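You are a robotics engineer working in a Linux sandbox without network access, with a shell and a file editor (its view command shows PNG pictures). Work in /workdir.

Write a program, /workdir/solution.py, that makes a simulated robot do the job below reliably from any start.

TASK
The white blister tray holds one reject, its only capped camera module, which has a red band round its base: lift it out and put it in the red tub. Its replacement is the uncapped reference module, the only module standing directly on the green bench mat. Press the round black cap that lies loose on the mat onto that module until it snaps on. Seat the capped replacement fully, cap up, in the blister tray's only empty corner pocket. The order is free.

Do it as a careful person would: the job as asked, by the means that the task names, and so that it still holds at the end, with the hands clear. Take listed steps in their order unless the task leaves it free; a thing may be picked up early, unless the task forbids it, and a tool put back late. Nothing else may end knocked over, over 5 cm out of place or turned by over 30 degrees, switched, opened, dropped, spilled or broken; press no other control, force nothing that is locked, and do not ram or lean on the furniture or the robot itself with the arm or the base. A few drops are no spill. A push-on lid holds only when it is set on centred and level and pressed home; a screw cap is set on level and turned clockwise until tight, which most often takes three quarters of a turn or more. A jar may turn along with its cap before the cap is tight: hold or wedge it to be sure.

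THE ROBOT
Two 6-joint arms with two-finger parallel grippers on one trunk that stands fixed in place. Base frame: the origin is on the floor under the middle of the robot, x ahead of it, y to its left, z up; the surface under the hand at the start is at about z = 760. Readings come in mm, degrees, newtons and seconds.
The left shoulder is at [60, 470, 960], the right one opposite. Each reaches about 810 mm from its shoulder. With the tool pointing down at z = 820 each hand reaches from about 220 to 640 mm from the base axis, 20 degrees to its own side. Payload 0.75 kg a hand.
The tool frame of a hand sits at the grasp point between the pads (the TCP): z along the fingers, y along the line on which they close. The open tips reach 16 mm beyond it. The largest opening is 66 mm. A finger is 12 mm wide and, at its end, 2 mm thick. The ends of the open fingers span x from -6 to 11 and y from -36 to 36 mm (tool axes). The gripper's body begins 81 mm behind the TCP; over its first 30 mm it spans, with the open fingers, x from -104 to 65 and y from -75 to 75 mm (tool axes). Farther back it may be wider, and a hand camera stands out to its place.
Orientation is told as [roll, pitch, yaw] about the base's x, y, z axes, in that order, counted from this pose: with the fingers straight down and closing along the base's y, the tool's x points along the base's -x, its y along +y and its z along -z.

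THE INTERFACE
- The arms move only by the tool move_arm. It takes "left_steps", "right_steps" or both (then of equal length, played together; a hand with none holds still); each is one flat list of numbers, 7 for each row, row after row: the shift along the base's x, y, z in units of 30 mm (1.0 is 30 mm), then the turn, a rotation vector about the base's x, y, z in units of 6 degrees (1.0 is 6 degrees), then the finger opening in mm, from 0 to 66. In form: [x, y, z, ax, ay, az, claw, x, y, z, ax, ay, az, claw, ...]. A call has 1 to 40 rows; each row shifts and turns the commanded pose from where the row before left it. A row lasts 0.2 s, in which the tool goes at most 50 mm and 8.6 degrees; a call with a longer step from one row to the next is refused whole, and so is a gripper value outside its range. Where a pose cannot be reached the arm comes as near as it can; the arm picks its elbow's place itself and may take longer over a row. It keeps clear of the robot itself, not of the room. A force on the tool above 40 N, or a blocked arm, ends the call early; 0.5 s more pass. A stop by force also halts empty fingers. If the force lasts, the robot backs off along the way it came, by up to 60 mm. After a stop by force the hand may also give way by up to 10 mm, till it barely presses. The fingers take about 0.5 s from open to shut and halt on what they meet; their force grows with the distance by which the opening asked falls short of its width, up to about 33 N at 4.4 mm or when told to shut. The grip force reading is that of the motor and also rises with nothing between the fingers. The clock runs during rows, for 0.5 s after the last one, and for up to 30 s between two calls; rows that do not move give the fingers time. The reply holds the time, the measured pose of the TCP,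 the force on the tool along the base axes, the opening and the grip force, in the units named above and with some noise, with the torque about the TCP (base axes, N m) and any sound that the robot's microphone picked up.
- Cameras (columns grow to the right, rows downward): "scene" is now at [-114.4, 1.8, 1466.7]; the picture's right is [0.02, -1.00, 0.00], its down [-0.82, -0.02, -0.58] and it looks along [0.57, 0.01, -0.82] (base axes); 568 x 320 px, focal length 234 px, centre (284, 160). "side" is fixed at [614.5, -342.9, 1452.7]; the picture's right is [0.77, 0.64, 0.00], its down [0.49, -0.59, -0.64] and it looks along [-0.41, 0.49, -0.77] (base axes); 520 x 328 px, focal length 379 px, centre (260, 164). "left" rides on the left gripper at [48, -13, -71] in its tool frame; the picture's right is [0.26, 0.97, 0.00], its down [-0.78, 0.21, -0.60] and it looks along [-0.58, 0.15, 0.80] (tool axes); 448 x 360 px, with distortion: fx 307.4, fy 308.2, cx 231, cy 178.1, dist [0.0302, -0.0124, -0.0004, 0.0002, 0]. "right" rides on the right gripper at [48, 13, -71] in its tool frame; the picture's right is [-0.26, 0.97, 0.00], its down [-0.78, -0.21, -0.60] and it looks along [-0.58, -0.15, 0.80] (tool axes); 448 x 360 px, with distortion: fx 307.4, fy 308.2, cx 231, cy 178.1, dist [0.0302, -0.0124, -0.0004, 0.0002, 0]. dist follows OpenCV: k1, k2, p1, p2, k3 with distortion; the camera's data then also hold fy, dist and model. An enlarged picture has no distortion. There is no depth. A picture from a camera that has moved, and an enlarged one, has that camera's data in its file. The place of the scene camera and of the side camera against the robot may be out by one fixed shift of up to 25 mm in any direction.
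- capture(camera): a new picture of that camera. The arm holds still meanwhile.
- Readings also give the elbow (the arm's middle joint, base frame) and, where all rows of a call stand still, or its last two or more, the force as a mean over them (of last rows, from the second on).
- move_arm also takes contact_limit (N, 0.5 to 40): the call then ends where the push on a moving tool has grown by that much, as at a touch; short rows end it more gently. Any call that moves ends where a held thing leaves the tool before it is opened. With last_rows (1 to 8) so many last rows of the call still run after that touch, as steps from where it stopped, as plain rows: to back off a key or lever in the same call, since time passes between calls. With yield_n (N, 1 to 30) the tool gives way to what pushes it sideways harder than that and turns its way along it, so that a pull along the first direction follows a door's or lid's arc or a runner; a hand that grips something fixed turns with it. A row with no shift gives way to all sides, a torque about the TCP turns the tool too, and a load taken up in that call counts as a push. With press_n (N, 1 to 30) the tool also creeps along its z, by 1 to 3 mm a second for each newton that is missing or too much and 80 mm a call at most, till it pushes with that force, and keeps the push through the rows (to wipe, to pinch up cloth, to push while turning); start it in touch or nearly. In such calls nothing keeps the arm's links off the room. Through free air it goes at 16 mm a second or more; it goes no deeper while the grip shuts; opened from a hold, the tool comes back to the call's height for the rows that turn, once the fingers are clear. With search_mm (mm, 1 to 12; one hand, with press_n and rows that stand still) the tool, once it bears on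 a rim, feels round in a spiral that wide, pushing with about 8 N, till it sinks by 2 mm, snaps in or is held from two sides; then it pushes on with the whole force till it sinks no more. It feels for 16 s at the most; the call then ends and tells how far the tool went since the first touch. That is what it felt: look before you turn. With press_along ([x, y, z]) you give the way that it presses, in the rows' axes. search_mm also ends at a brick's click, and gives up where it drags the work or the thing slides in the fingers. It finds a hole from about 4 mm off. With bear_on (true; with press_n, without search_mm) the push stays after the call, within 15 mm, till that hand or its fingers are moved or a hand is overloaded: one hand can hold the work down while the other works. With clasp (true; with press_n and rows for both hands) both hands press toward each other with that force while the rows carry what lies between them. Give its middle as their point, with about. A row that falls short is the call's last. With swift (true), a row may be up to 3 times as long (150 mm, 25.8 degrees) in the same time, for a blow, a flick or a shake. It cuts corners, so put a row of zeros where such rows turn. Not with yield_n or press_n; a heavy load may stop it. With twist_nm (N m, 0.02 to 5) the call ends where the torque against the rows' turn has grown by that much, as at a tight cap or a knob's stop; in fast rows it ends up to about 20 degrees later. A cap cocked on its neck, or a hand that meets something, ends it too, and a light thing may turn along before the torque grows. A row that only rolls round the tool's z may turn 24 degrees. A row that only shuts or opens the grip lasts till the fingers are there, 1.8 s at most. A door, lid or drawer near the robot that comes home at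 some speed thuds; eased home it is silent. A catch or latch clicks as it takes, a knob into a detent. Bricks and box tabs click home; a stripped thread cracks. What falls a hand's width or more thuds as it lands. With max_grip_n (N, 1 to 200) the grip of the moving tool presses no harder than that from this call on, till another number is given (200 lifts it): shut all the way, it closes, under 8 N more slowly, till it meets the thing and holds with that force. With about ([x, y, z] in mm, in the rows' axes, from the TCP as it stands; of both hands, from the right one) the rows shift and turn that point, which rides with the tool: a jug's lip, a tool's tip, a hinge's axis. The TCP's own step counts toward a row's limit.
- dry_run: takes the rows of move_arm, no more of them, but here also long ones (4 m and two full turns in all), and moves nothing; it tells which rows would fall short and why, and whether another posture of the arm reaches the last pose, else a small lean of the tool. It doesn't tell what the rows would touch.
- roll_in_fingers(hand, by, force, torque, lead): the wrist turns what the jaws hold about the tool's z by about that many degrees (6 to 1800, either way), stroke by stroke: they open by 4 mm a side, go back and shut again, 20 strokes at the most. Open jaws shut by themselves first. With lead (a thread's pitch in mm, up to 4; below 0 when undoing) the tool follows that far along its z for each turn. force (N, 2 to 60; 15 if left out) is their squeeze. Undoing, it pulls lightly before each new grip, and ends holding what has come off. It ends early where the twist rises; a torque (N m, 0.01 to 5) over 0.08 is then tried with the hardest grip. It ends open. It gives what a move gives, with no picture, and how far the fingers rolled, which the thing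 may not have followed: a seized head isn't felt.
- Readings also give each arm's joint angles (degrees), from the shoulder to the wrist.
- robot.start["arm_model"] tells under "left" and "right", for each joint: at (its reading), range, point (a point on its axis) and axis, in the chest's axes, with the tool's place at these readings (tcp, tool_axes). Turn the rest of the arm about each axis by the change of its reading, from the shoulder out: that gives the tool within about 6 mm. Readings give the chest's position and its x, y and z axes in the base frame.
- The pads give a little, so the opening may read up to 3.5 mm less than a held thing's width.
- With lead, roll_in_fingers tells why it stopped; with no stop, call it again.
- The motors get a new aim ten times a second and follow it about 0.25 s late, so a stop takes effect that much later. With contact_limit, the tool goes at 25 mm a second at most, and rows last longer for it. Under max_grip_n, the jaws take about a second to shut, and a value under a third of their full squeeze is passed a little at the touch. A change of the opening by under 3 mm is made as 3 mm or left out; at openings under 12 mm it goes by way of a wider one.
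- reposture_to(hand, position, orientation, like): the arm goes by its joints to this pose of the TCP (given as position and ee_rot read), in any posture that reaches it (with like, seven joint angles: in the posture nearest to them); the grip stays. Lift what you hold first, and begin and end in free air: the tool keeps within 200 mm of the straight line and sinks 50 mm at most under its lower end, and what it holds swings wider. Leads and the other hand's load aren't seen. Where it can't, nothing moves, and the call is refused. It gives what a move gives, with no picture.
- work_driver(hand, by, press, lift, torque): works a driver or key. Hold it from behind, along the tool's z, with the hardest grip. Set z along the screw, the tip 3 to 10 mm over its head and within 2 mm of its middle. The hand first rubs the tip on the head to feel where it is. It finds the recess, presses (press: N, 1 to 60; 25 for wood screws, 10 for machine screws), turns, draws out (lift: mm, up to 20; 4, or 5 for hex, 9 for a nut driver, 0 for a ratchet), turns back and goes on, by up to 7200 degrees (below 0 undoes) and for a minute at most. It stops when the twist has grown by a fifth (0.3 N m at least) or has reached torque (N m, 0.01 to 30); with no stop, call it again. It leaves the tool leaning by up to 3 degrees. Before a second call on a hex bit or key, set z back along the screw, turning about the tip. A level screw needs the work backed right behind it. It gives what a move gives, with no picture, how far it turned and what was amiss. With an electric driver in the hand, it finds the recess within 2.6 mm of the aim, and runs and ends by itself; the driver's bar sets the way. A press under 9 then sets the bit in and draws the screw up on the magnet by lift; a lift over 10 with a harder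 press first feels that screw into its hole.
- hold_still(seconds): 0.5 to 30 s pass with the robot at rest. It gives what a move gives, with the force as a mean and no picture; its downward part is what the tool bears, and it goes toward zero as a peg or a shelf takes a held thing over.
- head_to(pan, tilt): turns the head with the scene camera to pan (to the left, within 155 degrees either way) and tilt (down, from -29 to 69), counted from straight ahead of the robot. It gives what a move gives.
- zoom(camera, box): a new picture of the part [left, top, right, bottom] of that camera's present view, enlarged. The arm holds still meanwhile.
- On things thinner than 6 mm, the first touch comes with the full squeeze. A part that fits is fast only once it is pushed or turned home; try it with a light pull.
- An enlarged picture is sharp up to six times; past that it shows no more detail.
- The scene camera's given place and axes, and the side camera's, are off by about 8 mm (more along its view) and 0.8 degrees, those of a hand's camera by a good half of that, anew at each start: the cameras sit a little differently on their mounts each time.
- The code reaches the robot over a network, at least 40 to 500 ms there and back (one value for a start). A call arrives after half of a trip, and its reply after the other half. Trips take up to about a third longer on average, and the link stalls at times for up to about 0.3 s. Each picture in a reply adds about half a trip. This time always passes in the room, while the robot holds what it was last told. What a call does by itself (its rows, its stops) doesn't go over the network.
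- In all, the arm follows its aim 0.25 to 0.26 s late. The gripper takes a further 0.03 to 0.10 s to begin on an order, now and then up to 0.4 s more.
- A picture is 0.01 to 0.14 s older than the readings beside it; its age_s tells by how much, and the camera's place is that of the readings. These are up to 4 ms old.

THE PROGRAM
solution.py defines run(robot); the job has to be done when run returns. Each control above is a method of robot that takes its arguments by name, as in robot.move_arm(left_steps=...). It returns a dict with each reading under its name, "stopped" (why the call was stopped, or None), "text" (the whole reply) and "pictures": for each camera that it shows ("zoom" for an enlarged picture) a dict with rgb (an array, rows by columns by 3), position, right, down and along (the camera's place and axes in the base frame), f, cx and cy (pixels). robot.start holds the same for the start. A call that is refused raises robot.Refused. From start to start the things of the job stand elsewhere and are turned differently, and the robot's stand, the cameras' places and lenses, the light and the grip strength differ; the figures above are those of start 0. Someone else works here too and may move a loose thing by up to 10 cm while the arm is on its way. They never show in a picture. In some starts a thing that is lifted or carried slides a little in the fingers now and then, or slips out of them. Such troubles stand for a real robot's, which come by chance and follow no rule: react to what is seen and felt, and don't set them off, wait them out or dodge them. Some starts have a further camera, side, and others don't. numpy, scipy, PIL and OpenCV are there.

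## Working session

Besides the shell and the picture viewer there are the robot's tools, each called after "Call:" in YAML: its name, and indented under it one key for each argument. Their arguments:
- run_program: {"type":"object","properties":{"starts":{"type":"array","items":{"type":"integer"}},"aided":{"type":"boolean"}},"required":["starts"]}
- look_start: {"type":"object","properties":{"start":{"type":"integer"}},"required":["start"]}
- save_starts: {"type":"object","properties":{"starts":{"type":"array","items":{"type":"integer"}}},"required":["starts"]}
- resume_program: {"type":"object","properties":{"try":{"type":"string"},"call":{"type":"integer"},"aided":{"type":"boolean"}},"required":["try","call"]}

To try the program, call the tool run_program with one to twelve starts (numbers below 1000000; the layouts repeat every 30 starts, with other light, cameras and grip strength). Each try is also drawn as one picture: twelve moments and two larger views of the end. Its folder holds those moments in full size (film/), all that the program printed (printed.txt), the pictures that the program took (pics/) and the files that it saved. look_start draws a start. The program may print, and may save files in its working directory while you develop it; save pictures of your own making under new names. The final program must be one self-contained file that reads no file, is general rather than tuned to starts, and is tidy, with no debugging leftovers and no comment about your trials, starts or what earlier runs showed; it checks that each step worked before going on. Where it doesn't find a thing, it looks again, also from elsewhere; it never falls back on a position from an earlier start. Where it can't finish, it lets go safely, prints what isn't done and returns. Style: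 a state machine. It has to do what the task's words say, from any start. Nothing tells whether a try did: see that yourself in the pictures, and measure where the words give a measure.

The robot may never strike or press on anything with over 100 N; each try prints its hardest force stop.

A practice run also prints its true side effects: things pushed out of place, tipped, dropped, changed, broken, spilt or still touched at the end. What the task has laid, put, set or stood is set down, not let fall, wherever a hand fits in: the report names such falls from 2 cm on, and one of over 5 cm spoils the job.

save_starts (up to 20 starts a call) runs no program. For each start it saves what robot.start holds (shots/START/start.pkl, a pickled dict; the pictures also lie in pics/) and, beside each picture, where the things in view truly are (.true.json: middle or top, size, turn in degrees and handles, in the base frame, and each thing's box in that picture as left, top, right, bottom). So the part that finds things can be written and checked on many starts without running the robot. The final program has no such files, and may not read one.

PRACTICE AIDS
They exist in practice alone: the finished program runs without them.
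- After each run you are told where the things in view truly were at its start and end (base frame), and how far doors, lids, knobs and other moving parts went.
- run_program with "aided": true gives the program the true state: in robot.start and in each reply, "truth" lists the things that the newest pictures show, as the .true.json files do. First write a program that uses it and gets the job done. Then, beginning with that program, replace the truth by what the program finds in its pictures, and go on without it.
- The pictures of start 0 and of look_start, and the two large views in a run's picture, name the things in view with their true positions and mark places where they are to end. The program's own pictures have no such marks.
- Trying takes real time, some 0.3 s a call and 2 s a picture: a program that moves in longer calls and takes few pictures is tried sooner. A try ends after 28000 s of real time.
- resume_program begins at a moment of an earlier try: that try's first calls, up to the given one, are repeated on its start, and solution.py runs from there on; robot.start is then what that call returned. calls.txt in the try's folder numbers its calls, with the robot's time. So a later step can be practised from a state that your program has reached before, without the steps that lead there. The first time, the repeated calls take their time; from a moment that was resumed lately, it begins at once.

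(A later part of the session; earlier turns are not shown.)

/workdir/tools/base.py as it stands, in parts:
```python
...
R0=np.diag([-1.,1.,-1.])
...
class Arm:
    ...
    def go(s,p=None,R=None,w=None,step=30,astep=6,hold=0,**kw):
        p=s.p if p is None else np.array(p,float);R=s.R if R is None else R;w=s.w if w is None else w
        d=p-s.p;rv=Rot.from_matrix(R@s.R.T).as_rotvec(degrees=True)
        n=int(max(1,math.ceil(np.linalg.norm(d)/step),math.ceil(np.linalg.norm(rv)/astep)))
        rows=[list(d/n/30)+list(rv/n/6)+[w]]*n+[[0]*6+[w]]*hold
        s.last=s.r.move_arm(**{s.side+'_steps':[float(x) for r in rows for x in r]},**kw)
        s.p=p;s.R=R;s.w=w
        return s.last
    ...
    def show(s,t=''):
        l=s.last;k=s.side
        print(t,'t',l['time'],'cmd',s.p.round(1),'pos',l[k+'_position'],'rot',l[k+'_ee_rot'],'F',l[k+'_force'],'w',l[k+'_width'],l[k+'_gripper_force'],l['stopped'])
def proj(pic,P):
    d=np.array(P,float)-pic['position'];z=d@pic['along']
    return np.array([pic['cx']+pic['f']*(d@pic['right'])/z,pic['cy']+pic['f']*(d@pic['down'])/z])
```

Call:
run_program:
  starts: [0]
  aided: true

```text
start 0: the program crashed; ended at 27 s after 21 calls; force stops 0; side effects: none; picture: runs/002_start0/film.png
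truly, at the start (base frame, mm): red-banded reject module middle [432.0, -153.0, 771.0], turned -90.0 degrees; reject tub middle [326.0, 44.0, 777.0], turned -179.0 degrees; reference module middle [406.0, 35.0, 770.0], turned -52.0 degrees; fourth end pocket top [432.0, -86.0, 761.0], turned 90.0 degrees; round cap middle [432.0, -153.0, 778.0], turned -90.0 degrees; camera module middle [432.0, -220.0, 771.0], turned 90.0 degrees; camera module middle [431.0, -254.0, 771.0], turned 89.0 degrees; camera module middle [466.0, -221.0, 771.0], turned 88.0 degrees; camera module middle [500.0, -120.0, 771.0], turned 90.0 degrees; camera module middle [500.0, -154.0, 771.0], turned 88.0 degrees; camera module middle [499.0, -86.0, 771.0], turned 91.0 degrees; camera module middle [499.0, -187.0, 771.0], turned 98.0 degrees; camera module middle [466.0, -254.0, 771.0], turned 85.0 degrees; camera module middle [500.0, -221.0, 771.0], turned 93.0 degrees; round cap middle [470.0, 130.0, 766.0], turned -90.0 degrees; camera module middle [533.0, -154.0, 771.0], turned 95.0 degrees
truly, at the end (base frame, mm): red-banded reject module middle [432.0, -153.0, 771.0], turned -90.0 degrees; reject tub middle [326.0, 44.0, 777.0], turned -179.0 degrees; reference module middle [406.0, 35.0, 770.0], turned -52.0 degrees; fourth end pocket top [432.0, -86.0, 761.0], turned 90.0 degrees; camera module middle [499.0, -86.0, 771.0], turned 91.0 degrees; round cap middle [470.0, 130.0, 766.0], turned -90.0 degrees; camera module middle [500.0, -120.0, 771.0], turned 90.0 degrees; camera module middle [533.0, -86.0, 771.0], turned 89.0 degrees; round cap middle [432.0, -153.0, 778.0], turned -90.0 degrees; camera module middle [534.0, -119.0, 771.0], turned 90.0 degrees; camera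 module middle [500.0, -154.0, 771.0], turned 88.0 degrees; camera module middle [567.0, -86.0, 771.0], turned 85.0 degrees; camera module middle [533.0, -154.0, 771.0], turned 95.0 degrees; camera module middle [567.0, -120.0, 771.0], turned 90.0 degrees; camera module middle [499.0, -187.0, 771.0], turned 98.0 degrees; camera module middle [601.0, -86.0, 771.0], turned 96.0 degrees
, 35.0, 770.0], 'size': [25.0, 25.0, 20.0], 'yaw': -52.0, 'tilt': 0, 'foot_top_z': [760.0, 780.0]}, {'name': 'fourth end pocket', 'top': [432.0, -86.0, 761.0], 'size': [28.0, 28.0], 'yaw': 90.0}, {'name': 'round cap', 'centre': [470.0, 130.0, 766.0], 'size': [24.0, 24.0, 11.0], 'yaw': -90.0, 'tilt': 0, 'foot_top_z': [760.0, 771.0]}, {'name': 'round cap', 'centre': [432.0, -153.0, 778.0], 'size': [24.0, 24.0, 11.0], 'yaw': -90.0, 'tilt': 0, 'foot_top_z': [773.0, 784.0]}]
cap t 25.4 cmd [470. 130. 835.] pos [406.1, 0.5, 811.0] rot [-1.6, 1.1, 0.0] F [19.8, 27.8, -3.3] w 66.0 0.0 None
time: 25.4
left_position: [328.9, 299.9, 999.7]
left_ee_rot: [-0.1, 0.4, 0.3]
left_force: [5.4, -3.3, -1.2]
left_mean force: [4.91, -3.75, -0.99]
left_moment: [0.04, 0.06, 0.01]
left_width: 66.0
left_gripper_force: 0.0
left_joint angles: [32.1, -6.3, 0.0, 108.8, 0.3, 77.8, 32.2]
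left_elbow: [81.8, 456.1, 1265.0]
right_position: [406.1, 0.5, 811.0]
right_ee_rot: [-1.6, 1.1, 0.0]
right_force: [19.8, 27.8, -3.3]
right_mean force: [18.71, 25.16, -3.2]
right_moment: [-0.2, 0.25, -0.03]
right_width: 66.0
right_gripper_force: 0.0
right_joint angles: [53.7, 62.3, 0.0, 34.7, -0.1, 85.1, 53.6]
right_elbow: [234.1, -234.0, 1047.0]
right joints allow a turn about the tool's z of: [120.0, -220.0]
chest position: [0.0, -0.0, 960.0]
chest axes: [[1.0, 0.0, 0.0], [0.0, 1.0, 0.0], [0.0, 0.0, 1.0]]
head pan, tilt: [1.1, 54.9]
dict_keys(['stopped', 'text', 'time', 'left_position', 'left_ee_rot', 'left_force', 'left_mean force', 'left_moment', 'left_width', 'left_gripper_force', 'left_joint angles', 'left_elbow', 'right_position', 'right_ee_rot', 'right_force', 'right_mean force', 'right_moment', 'right_width', 'right_gripper_force', 'right_joint angles', 'right_elbow', "right joints allow a turn about the tool's z of", 'chest position', 'chest axes', 'head pan, tilt', 'truth', 'pictures']) dict_keys([])
Traceback (most recent call last):
  File "solution.py", line 35, in run
    z=robot.zoom(camera='right',box=[int(u-56),int(v-45),int(u+56),int(v+45)])
Refused: 502 is not a number from 0 to 448
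```

```bash
cd /workdir; ls -R runs/002_start0; cat runs/002_start0/calls.txt; grep -v "^\[{" runs/002_start0/printed.txt | cut -c1-400 | grep -E "^(rej|pocket|ref|cap|.*zoom|right_joint)"
```

```text
runs/002_start0:
calls.txt
film
film.png
pics
printed.txt
solution.py

runs/002_start0/film:
00_0s.png
01_0s.png
02_6s.png
03_6s.png
04_12s.png
05_12s.png
06_18s.png
07_18s.png
08_23s.png
09_23s.png
10_27s.png
11_27s.png

runs/002_start0/pics:
000_left.json
000_left.png
000_right.json
000_right.png
000_scene.json
000_scene.png
000_side.json
000_side.png
006_right.json
006_right.png
007_zoom.json
007_zoom.png
012_right.json
012_right.png
013_zoom.json
013_zoom.png
018_right.json
018_right.png
019_zoom.json
019_zoom.png
024_right.json
024_right.png
1 2.1 s move_arm
2 4.0 s move_arm
3 5.7 s move_arm
4 7.5 s move_arm
5 7.9 s capture
6 8.4 s zoom
7 10.1 s move_arm
8 11.6 s move_arm
9 13.4 s move_arm
10 13.8 s capture
11 14.3 s zoom
12 15.9 s move_arm
13 17.6 s move_arm
14 19.5 s move_arm
15 19.9 s capture
16 20.4 s zoom
17 22.4 s move_arm
18 23.5 s move_arm
19 25.4 s move_arm
20 25.7 s capture
rej t 7.5 cmd [ 432. -153.  835.] pos [430.5, -153.7, 841.1] rot [0.4, -0.6, 0.1] F [1.1, -0.3, 6.1] w 66.0 0.0 None
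right_joint angles: [40.5, 33.9, 0.0, 82.8, 0.0, 62.6, 40.4]
pocket t 13.4 cmd [432. -86. 835.] pos [431.3, -87.5, 840.4] rot [0.4, -0.5, 0.0] F [2.0, 1.6, 5.3] w 66.0 0.1 None
right_joint angles: [45.9, 42.9, 0.0, 66.3, 0.0, 70.2, 45.8]
ref t 19.5 cmd [406.  35. 835.] pos [406.9, 2.0, 818.7] rot [-1.3, 0.8, 0.0] F [17.8, 22.9, -2.8] w 66.0 0.0 None
right_joint angles: [53.7, 61.9, 0.0, 33.9, -0.1, 85.7, 53.6]
cap t 25.4 cmd [470. 130. 835.] pos [406.1, 0.5, 811.0] rot [-1.6, 1.1, 0.0] F [19.8, 27.8, -3.3] w 66.0 0.0 None
right_joint angles: [53.7, 62.3, 0.0, 34.7, -0.1, 85.1, 53.6]
    z=robot.zoom(camera='right',box=[int(u-56),int(v-45),int(u+56),int(v+45)])
```

View /workdir/runs/002_start0/film.png

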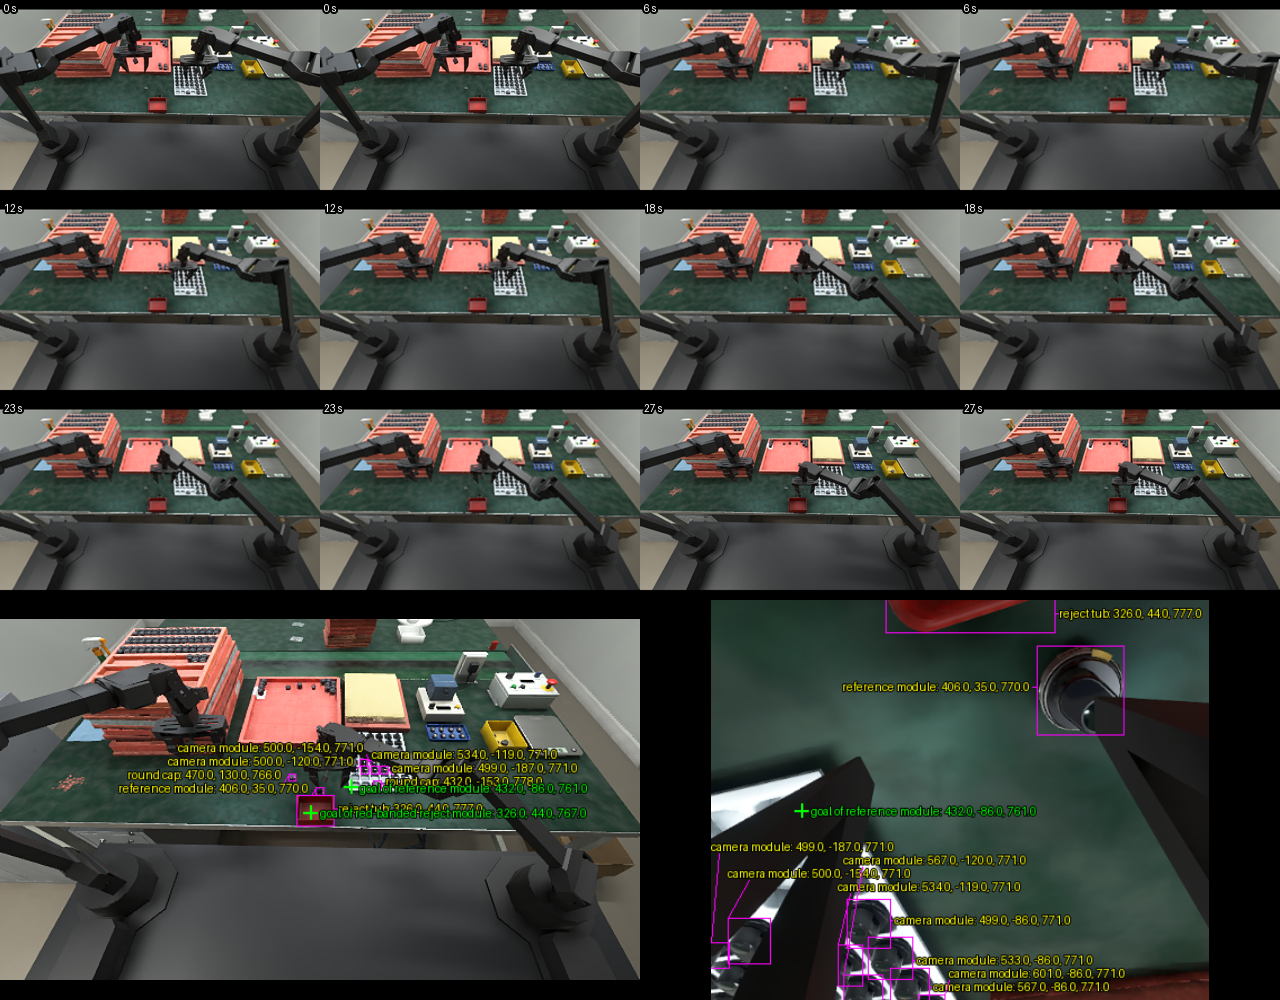

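```bash
cd /workdir; cat > tools/mont.py <<'E'
import sys,cv2,numpy as np
out=sys.argv[1];n=int(sys.argv[2]);sc=float(sys.argv[3]);ims=[]
for f in sys.argv[4:]:
    i=cv2.imread(f)
    if sc!=1:i=cv2.resize(i,None,fx=sc,fy=sc,interpolation=cv2.INTER_AREA if sc<1 else cv2.INTER_CUBIC)
    cv2.putText(i,f.split('/')[-1][:-4],(3,12),0,.45,(0,255,255),1);ims.append(i)
h=max(i.shape[0] for i in ims);w=max(i.shape[1] for i in ims)
ims=[np.pad(i,((0,h-i.shape[0]),(0,w-i.shape[1]),(0,0))) for i in ims]
while len(ims)%n: ims.append(np.zeros_like(ims[0]))
cv2.imwrite(out,np.vstack([np.hstack(ims[i:i+n]) for i in range(0,len(ims),n)]))
E
cd runs/002_start0/pics; cat 007_zoom.json; python3 -c "
import cv2;print(cv2.imread('007_zoom.png').shape)"; python3 /workdir/tools/mont.py /workdir/tmp/a.png 3 1 006_right.png 012_right.png 018_right.png 007_zoom.png 013_zoom.png 019_zoom.png
```

```text
{"position": [380.9, -142.3, 910.9], "right": [0.254, 0.9672, 0.0089], "down": [0.7707, -0.208, 0.6022], "along": [0.5843, -0.146, -0.7983], "f": 1231.8, "cx": 216.1, "cy": 533.4, "age_s": 0.024}(358, 448, 3)
```

View /workdir/tmp/a.png

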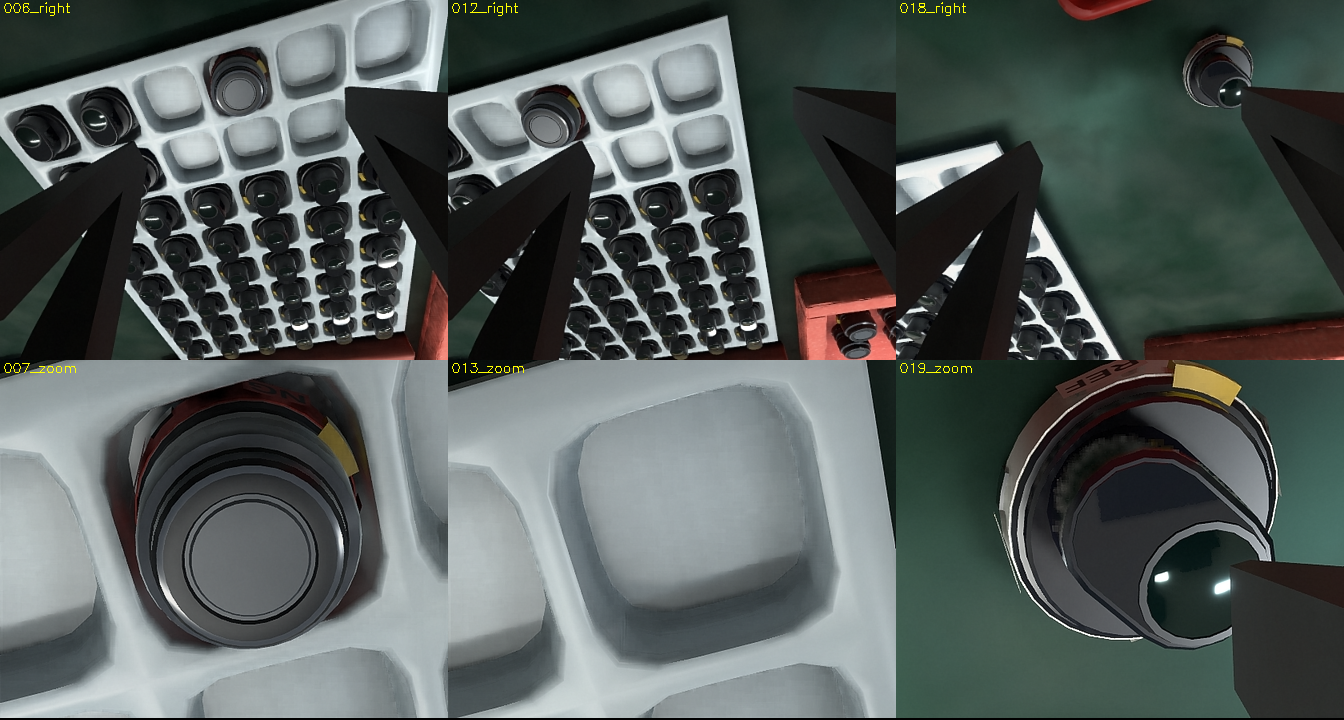

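```bash
cd /workdir; cat >> tools/base.py <<'E'
def Rt(yaw,tilt): return Rot.from_euler('ZY',[yaw,-tilt],degrees=True).as_matrix()@R0
SH={'left':np.array([60,470,960.]),'right':np.array([60,-470,960.])}
def az(side,P): return math.degrees(math.atan2(P[1]-SH[side][1],P[0]-SH[side][0]))
def zoom_at(robot,cam,pic,P,mm=25):
    u,v=proj(pic,P);z=(np.array(P)-pic['position'])@pic['along'];H,W=pic['rgb'].shape[:2]
    h=max(mm*pic['f']/z,H/12);w=h*W/H
    u=min(max(u,w),W-w);v=min(max(v,h),H-h)
    return robot.zoom(camera=cam,box=[float(u-w),float(v-h),float(u+w),float(v+h)])
E
cat tools/base.py > solution.py; cat >> solution.py <<'E'
def run(robot):
    a=Arm(robot,'right');b=Arm(robot,'left')
    a.go([330,-300,1000],R0)
    for name,P in [('cap',[470,130,766]),('ref',[406,35,770])]:
        y=az('left',P)
        for tilt,back,h in [(0,0,90),(25,0,60),(25,0,35),(48,60,75)]:
            R=Rt(y,tilt)
            if name=='ref' and tilt==48: y=-90;R=Rt(y,tilt)
            q=np.array(P)-back*np.array([math.cos(math.radians(y)),math.sin(math.radians(y)),0]);q[2]=760+h
            if tilt==0 or tilt==48: b.go([b.p[0],b.p[1],880]); b.go([q[0],q[1],880],R)
            r=b.go(q,R,hold=2);b.show(name);print(r['left_joint angles'])
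            pic=robot.capture(camera='left')['pictures']['left']
            zoom_at(robot,'left',pic,P,22)
            if tilt==25 and h==35:
                for c in ('side','scene'):
                    pic=robot.capture(camera=c)['pictures'][c]
                    zoom_at(robot,c,pic,q+[0,0,40],130)
    b.go([b.p[0],b.p[1],900])
    b.go([330,200,950],Rt(-45,0))
    P=[432,-153,772]
    a.go([330,-200,900],Rt(30,45))
    a.go([370,-180,835],Rt(30,48),hold=2);a.show()
    pic=robot.capture(camera='right')['pictures']['right']
    zoom_at(robot,'right',pic,P,22)
    zoom_at(robot,'right',pic,[432,-86,765],22)
    zoom_at(robot,'right',pic,[432,-220,770],22)
    a.go([370,-180,900])
E
```

```text
(no output)
```

Call:
run_program:
  starts: [0]
  aided: true

```text
start 0: the program ran to its end; ended at 58 s after 50 calls; force stops 0; side effects: none; picture: runs/003_start0/film.png
truly, at the start (base frame, mm): red-banded reject module middle [432.0, -153.0, 771.0], turned -90.0 degrees; reject tub middle [326.0, 44.0, 777.0], turned -179.0 degrees; reference module middle [406.0, 35.0, 770.0], turned -52.0 degrees; fourth end pocket top [432.0, -86.0, 761.0], turned 90.0 degrees; round cap middle [432.0, -153.0, 778.0], turned -90.0 degrees; camera module middle [432.0, -220.0, 771.0], turned 90.0 degrees; camera module middle [431.0, -254.0, 771.0], turned 89.0 degrees; camera module middle [466.0, -221.0, 771.0], turned 88.0 degrees; camera module middle [500.0, -120.0, 771.0], turned 90.0 degrees; camera module middle [500.0, -154.0, 771.0], turned 88.0 degrees; camera module middle [499.0, -86.0, 771.0], turned 91.0 degrees; camera module middle [499.0, -187.0, 771.0], turned 98.0 degrees; camera module middle [466.0, -254.0, 771.0], turned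 85.0 degrees; camera module middle [500.0, -221.0, 771.0], turned 93.0 degrees; round cap middle [470.0, 130.0, 766.0], turned -90.0 degrees; camera module middle [533.0, -154.0, 771.0], turned 95.0 degrees
truly, at the end (base frame, mm): red-banded reject module middle [432.0, -153.0, 771.0], turned -90.0 degrees; reject tub middle [326.0, 44.0, 777.0], turned -179.0 degrees; reference module middle [406.0, 35.0, 770.0], turned -52.0 degrees; fourth end pocket top [432.0, -86.0, 761.0], turned 90.0 degrees; round cap middle [432.0, -153.0, 778.0], turned -90.0 degrees; camera module middle [432.0, -220.0, 771.0], turned 90.0 degrees; camera module middle [431.0, -254.0, 771.0], turned 89.0 degrees; camera module middle [466.0, -221.0, 771.0], turned 88.0 degrees; camera module middle [466.0, -254.0, 771.0], turned 85.0 degrees; camera module middle [499.0, -187.0, 771.0], turned 98.0 degrees; camera module middle [500.0, -154.0, 771.0], turned 88.0 degrees; camera module middle [500.0, -221.0, 771.0], turned 93.0 degrees; camera module middle [500.0, -120.0, 771.0], turned 90.0 degrees; camera module middle [500.0, -255.0, 771.0], turned 97.0 degrees; camera module middle [499.0, -86.0, 771.0], turned 91.0 degrees; camera module middle [533.0, -187.0, 771.0], turned 98.0 degrees
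cap t 8.0 cmd [470. 130. 850.] pos [468.5, 131.7, 854.7] rot [-0.9, -0.4, -39.5] F [4.9, -3.3, 5.1] w 66.0 0.0 None
[39.3, 41.5, 0.0, 66.2, 0.9, 72.0, -0.5]
cap t 11.4 cmd [470. 130. 820.] pos [463.4, 133.7, 804.7] rot [-0.8, -23.1, -39.7] F [14.8, -12.3, -6.1] w 66.0 0.1 None
[39.4, 33.3, 0.0, 96.0, 2.0, 27.7, -2.1]
cap t 14.2 cmd [470. 130. 795.] pos [467.3, 130.7, 800.1] rot [-0.7, -25.3, -39.8] F [1.1, -2.6, 5.9] w 66.0 0.2 None
[39.4, 33.9, 0.0, 96.6, 2.2, 24.2, -2.4]
cap t 21.8 cmd [423.8 168.3 835. ] pos [430.8, 163.6, 871.7] rot [-0.7, -42.4, -39.7] F [9.5, -5.4, -1.9] w 66.0 0.0 None
[39.2, 15.3, 0.0, 120.4, 26.7, 2.2, -27.1]
ref t 28.7 cmd [406.  35. 850.] pos [413.0, 31.6, 865.9] rot [-0.8, 7.1, -51.3] F [25.4, -31.9, 0.1] w 66.0 0.1 None
[50.9, 58.9, 0.0, 31.0, 0.8, 97.2, -0.4]
ref t 32.0 cmd [406.  35. 820.] pos [410.6, 32.1, 839.1] rot [-0.7, -18.2, -51.6] F [14.0, -17.6, -4.4] w 66.0 0.1 None
[51.0, 37.5, 0.0, 78.8, 1.3, 45.5, -1.5]
ref t 34.6 cmd [406.  35. 795.] pos [413.7, 28.8, 836.5] rot [-0.7, -20.4, -51.5] F [3.8, -4.6, 4.5] w 66.0 0.1 None
[51.0, 37.5, 0.0, 80.0, 1.3, 42.2, -1.5]
ref t 43.5 cmd [406.  95. 835.] pos [412.9, 87.6, 878.6] rot [-1.0, -43.7, -90.1] F [3.0, -2.6, 5.3] w 66.0 0.1 None
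[34.4, 27.2, 0.0, 98.9, 58.0, 43.2, -96.6]
 t 53.9 cmd [ 370. -180.  835.] pos [364.7, -182.6, 839.5] rot [1.0, -47.7, 30.1] F [-6.9, -5.6, 7.0] w 66.0 0.0 None
```

```bash
cd /workdir/runs/003_start0/pics; ls *.png | tr '\n' ' '; python3 /workdir/tools/mont.py /workdir/tmp/a.png 4 1 $(ls *zoom.png); python3 /workdir/tools/mont.py /workdir/tmp/b.png 4 1 $(ls *left.png *right.png)
```

```text
000_left.png 000_right.png 000_scene.png 000_side.png 006_left.png 007_zoom.png 009_left.png 011_zoom.png 013_left.png 014_zoom.png 015_side.png 016_zoom.png 017_scene.png 018_zoom.png 023_left.png 024_zoom.png 029_left.png 030_zoom.png 032_left.png 034_zoom.png 036_left.png 037_zoom.png 038_side.png 039_zoom.png 040_scene.png 041_zoom.png 046_left.png 047_zoom.png 053_right.png 054_zoom.png 056_zoom.png 057_zoom.png 
```

View /workdir/tmp/a.png

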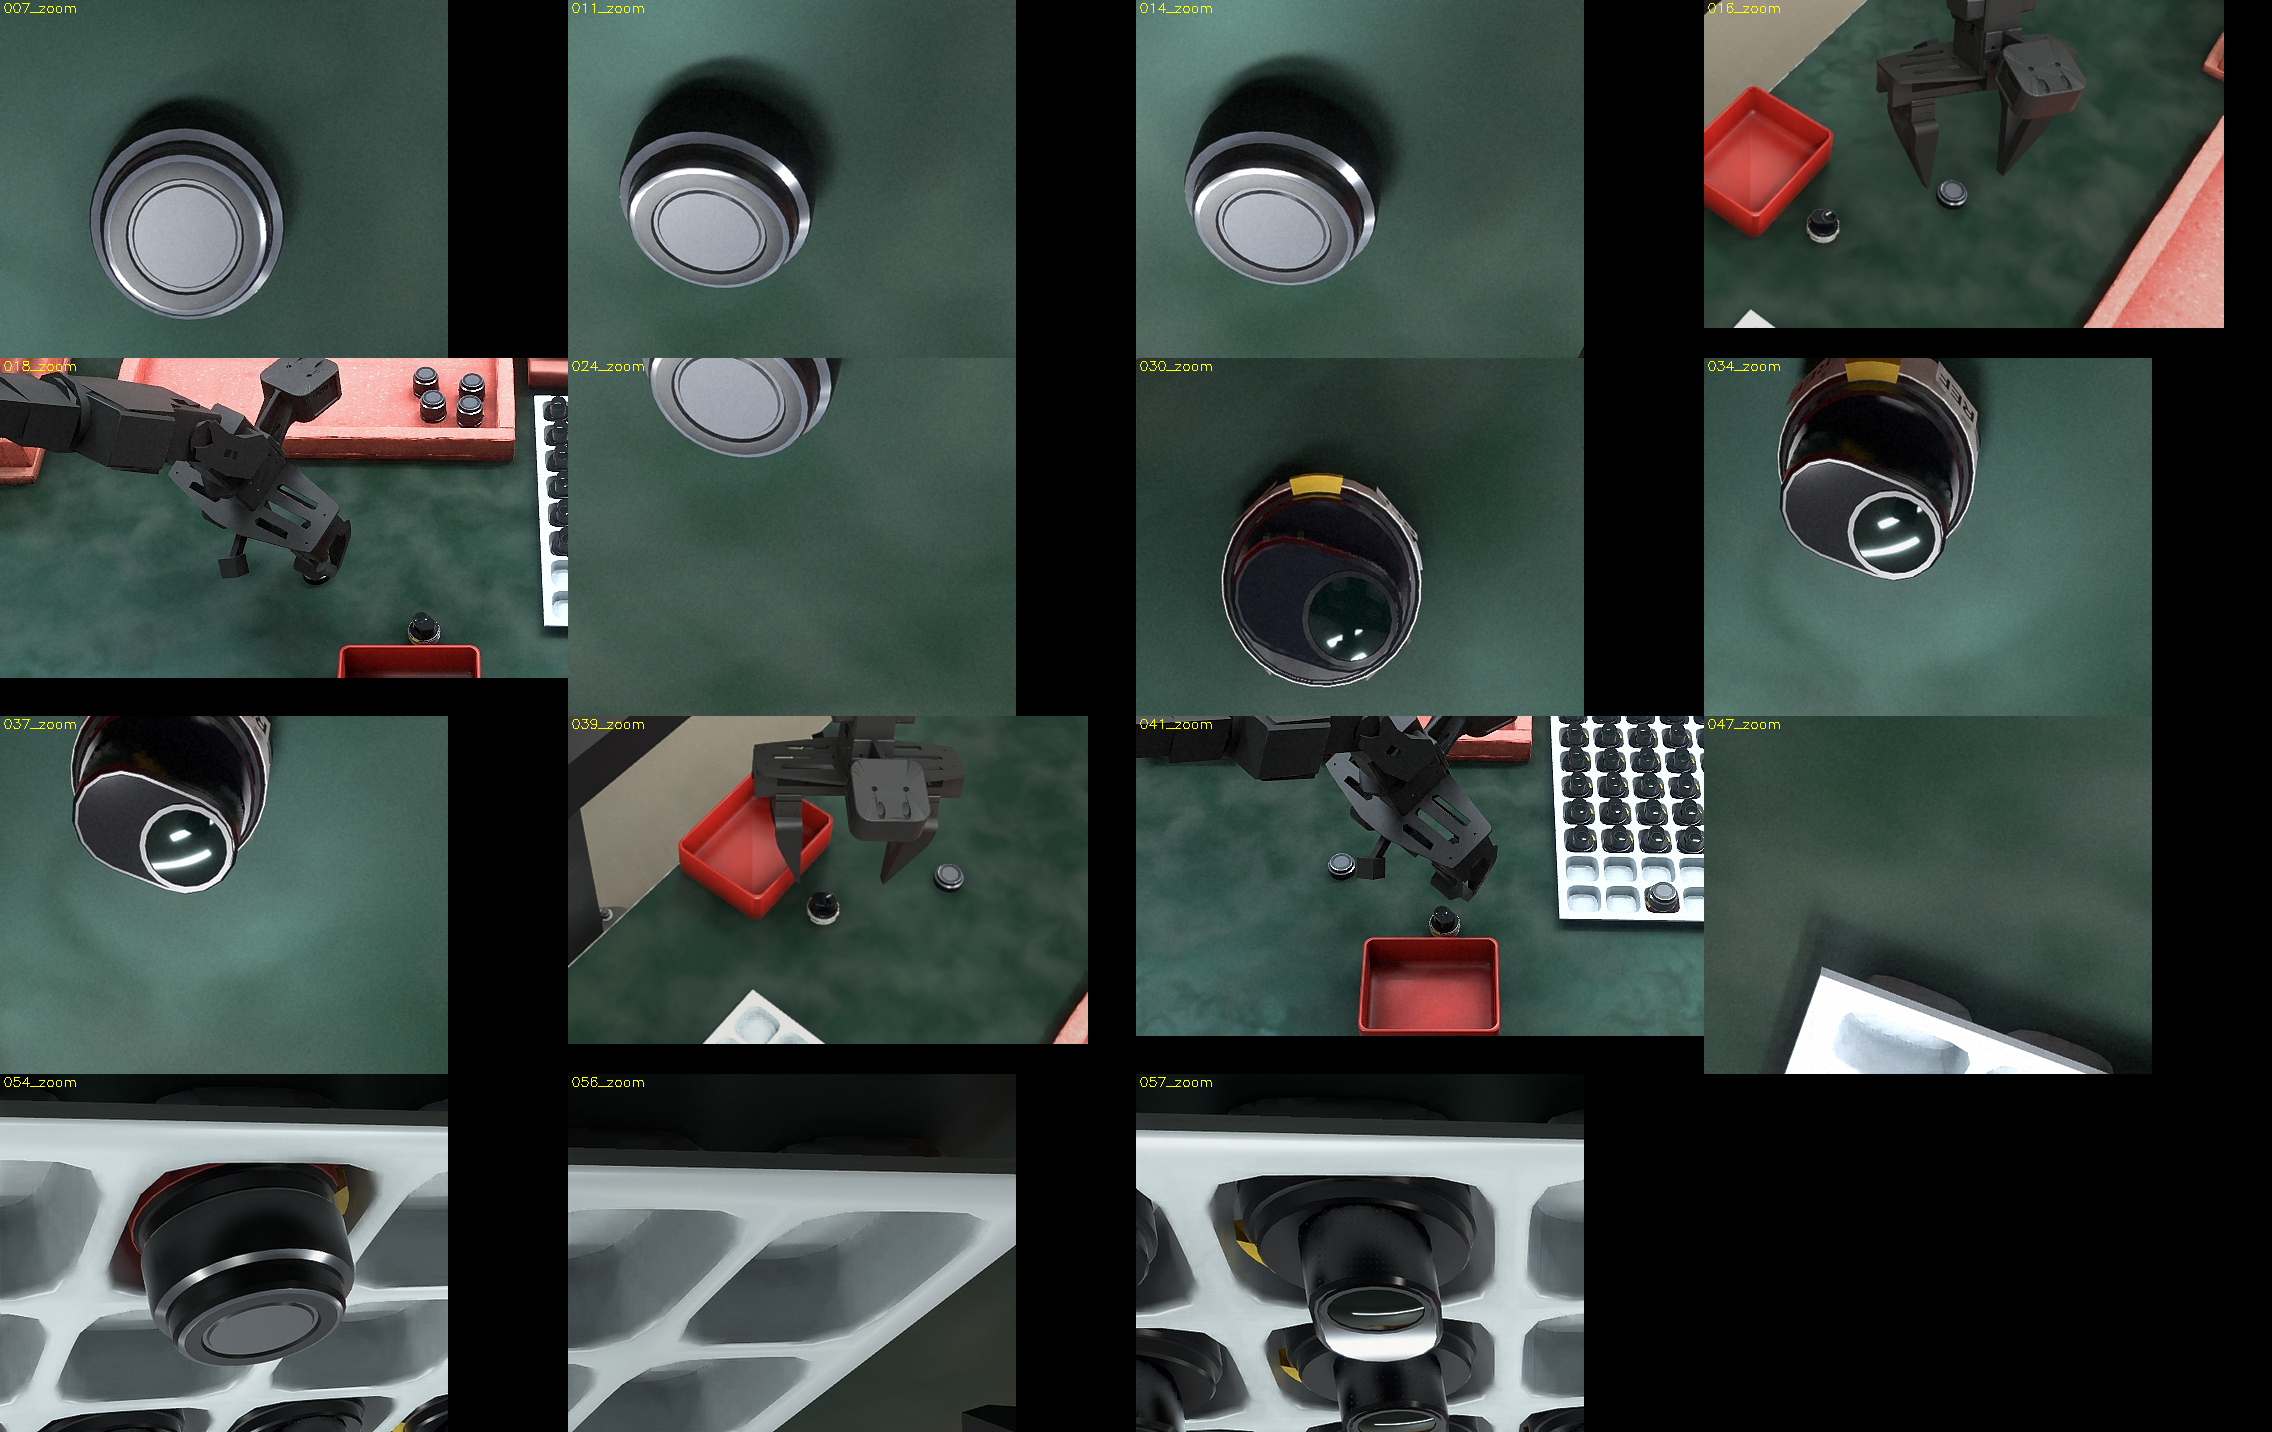

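View /workdir/tmp/b.png

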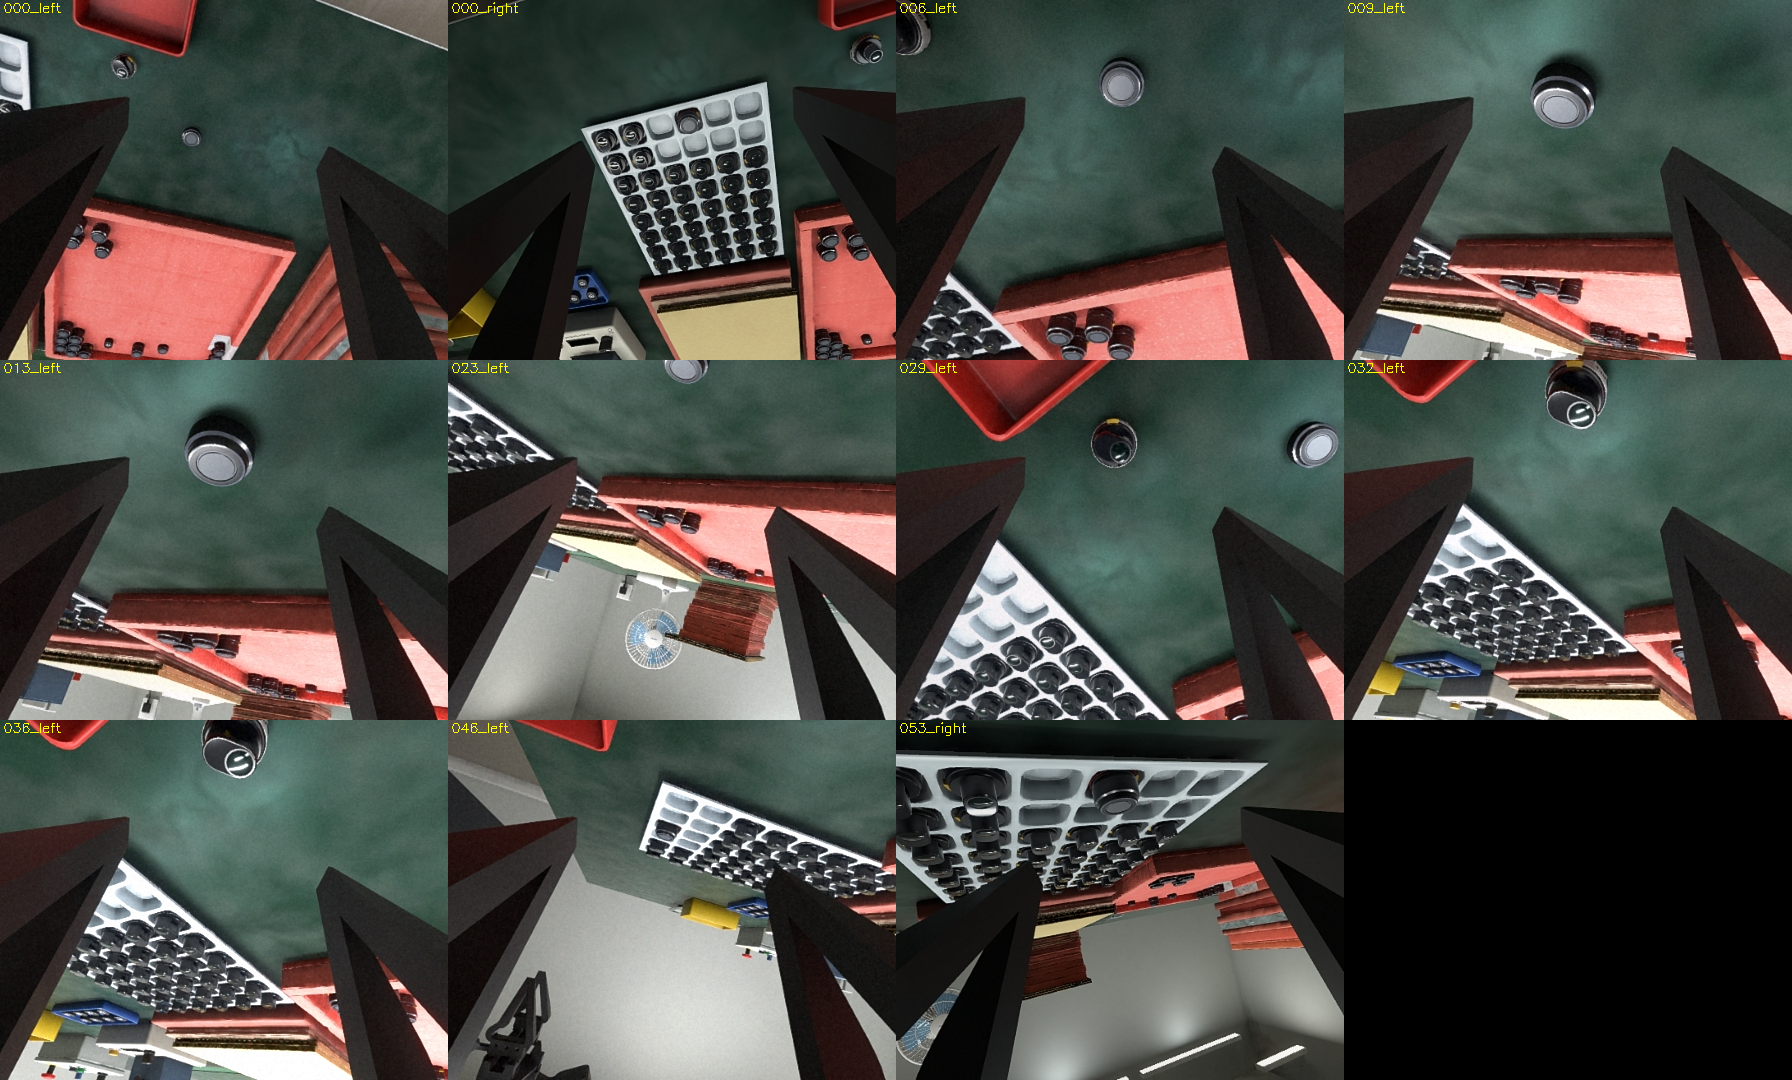

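```bash
cd /workdir; cat tools/base.py > solution.py; cat >> solution.py <<'E'
def run(robot):
    a=Arm(robot,'right');log=[]
    def rec(tag):
        log.append(dict(tag=tag,p=a.p.copy(),R=a.R.copy(),r={k:v for k,v in a.last.items() if k not in('pictures','truth')}))
    P=np.array([440,-140,830.]);R=Rt(40,15)
    a.go(hold=2);rec('start')
    a.go([P[0],P[1],900],R,hold=2);rec('a')
    a.go(P,R,hold=2);rec('b')
    a.last=robot.hold_still(seconds=2);rec('hold')
    a.go(hold=2);rec('zero')
    for ax in ([0,0,1],[.766,.643,0],[-.643,.766,0]):
        for k,s in enumerate([1]*10+[-1]*16+[1]*6):
            a.go(a.p+2.5*s*np.array(ax),hold=2);rec(str(ax))
            if k in (9,25): robot.capture(camera='right')
    for ax in ([0,0,1],[.766,.643,0],[-.643,.766,0]):
        for k,s in enumerate([1]*5+[-1]*10+[1]*5):
            a.go(None,Rot.from_rotvec(s*1.0*np.array(ax),degrees=True).as_matrix()@a.R,hold=2);rec('r'+str(ax))
            if k in (4,14): robot.capture(camera='right')
    pickle.dump((robot.start['arm_model'],log),open('log.pkl','wb'))
E
```

```text
(no output)
```

Call:
run_program:
  starts: [0,3]

```text
start 0: the program ran to its end; ended at 250 s after 173 calls; force stops 0; side effects: none; picture: runs/004_start0/film.png
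truly, at the start (base frame, mm): red-banded reject module middle [432.0, -153.0, 771.0], turned -90.0 degrees; reject tub middle [326.0, 44.0, 777.0], turned -179.0 degrees; reference module middle [406.0, 35.0, 770.0], turned -52.0 degrees; fourth end pocket top [432.0, -86.0, 761.0], turned 90.0 degrees; round cap middle [432.0, -153.0, 778.0], turned -90.0 degrees; camera module middle [432.0, -220.0, 771.0], turned 90.0 degrees; camera module middle [431.0, -254.0, 771.0], turned 89.0 degrees; camera module middle [466.0, -221.0, 771.0], turned 88.0 degrees; camera module middle [500.0, -120.0, 771.0], turned 90.0 degrees; camera module middle [500.0, -154.0, 771.0], turned 88.0 degrees; camera module middle [499.0, -86.0, 771.0], turned 91.0 degrees; camera module middle [499.0, -187.0, 771.0], turned 98.0 degrees; camera module middle [466.0, -254.0, 771.0], turned 85.0 degrees; camera module middle [500.0, -221.0, 771.0], turned 93.0 degrees; round cap middle [470.0, 130.0, 766.0], turned -90.0 degrees; camera module middle [533.0, -154.0, 771.0], turned 95.0 degrees
truly, at the end (base frame, mm): red-banded reject module middle [432.0, -153.0, 771.0], turned -90.0 degrees; reject tub middle [326.0, 44.0, 777.0], turned -179.0 degrees; reference module middle [406.0, 35.0, 770.0], turned -52.0 degrees; fourth end pocket top [432.0, -86.0, 761.0], turned 90.0 degrees; round cap middle [432.0, -153.0, 778.0], turned -90.0 degrees; camera module middle [500.0, -154.0, 771.0], turned 88.0 degrees; camera module middle [500.0, -120.0, 771.0], turned 90.0 degrees; camera module middle [499.0, -187.0, 771.0], turned 98.0 degrees; camera module middle [432.0, -220.0, 771.0], turned 90.0 degrees; camera module middle [466.0, -221.0, 771.0], turned 88.0 degrees; camera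 module middle [499.0, -86.0, 771.0], turned 91.0 degrees; camera module middle [533.0, -154.0, 771.0], turned 95.0 degrees; camera module middle [500.0, -221.0, 771.0], turned 93.0 degrees; camera module middle [534.0, -119.0, 771.0], turned 90.0 degrees; camera module middle [533.0, -187.0, 771.0], turned 98.0 degrees; camera module middle [431.0, -254.0, 771.0], turned 89.0 degrees

start 3: the program ran to its end; ended at 223 s after 173 calls; force stops 0; side effects: none; picture: runs/004_start3/film.png
truly, at the start (base frame, mm): red-banded reject module middle [432.0, -153.0, 771.0], turned -90.0 degrees; reject tub middle [366.0, 79.0, 777.0], turned 25.0 degrees; reference module middle [515.0, 64.0, 770.0], turned 44.0 degrees; fourth end pocket top [432.0, -86.0, 761.0], turned 90.0 degrees; round cap middle [432.0, -153.0, 778.0], turned -90.0 degrees; camera module middle [432.0, -220.0, 771.0], turned 90.0 degrees; camera module middle [431.0, -254.0, 771.0], turned 89.0 degrees; camera module middle [466.0, -221.0, 771.0], turned 88.0 degrees; round cap middle [470.0, 130.0, 766.0], turned -90.0 degrees; camera module middle [466.0, -254.0, 771.0], turned 85.0 degrees; camera module middle [500.0, -154.0, 771.0], turned 88.0 degrees; camera module middle [500.0, -120.0, 771.0], turned 90.0 degrees; camera module middle [499.0, -187.0, 771.0], turned 98.0 degrees; camera module middle [499.0, -86.0, 771.0], turned 91.0 degrees; camera module middle [500.0, -221.0, 771.0], turned 93.0 degrees; camera module middle [500.0, -255.0, 771.0], turned 97.0 degrees
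truly, at the end (base frame, mm): red-banded reject module middle [432.0, -153.0, 771.0], turned -90.0 degrees; reject tub middle [366.0, 79.0, 777.0], turned 25.0 degrees; reference module middle [515.0, 64.0, 770.0], turned 44.0 degrees; fourth end pocket top [432.0, -86.0, 761.0], turned 90.0 degrees; round cap middle [432.0, -153.0, 778.0], turned -90.0 degrees; camera module middle [500.0, -154.0, 771.0], turned 88.0 degrees; camera module middle [500.0, -120.0, 771.0], turned 90.0 degrees; camera module middle [499.0, -187.0, 771.0], turned 98.0 degrees; camera module middle [432.0, -220.0, 771.0], turned 90.0 degrees; camera module middle [466.0, -221.0, 771.0], turned 88.0 degrees; camera module middle [499.0, -86.0, 771.0], turned 91.0 degrees; camera module middle [533.0, -154.0, 771.0], turned 95.0 degrees; camera module middle [500.0, -221.0, 771.0], turned 93.0 degrees; camera module middle [534.0, -119.0, 771.0], turned 90.0 degrees; camera module middle [533.0, -187.0, 771.0], turned 98.0 degrees; camera module middle [431.0, -254.0, 771.0], turned 89.0 degrees
```

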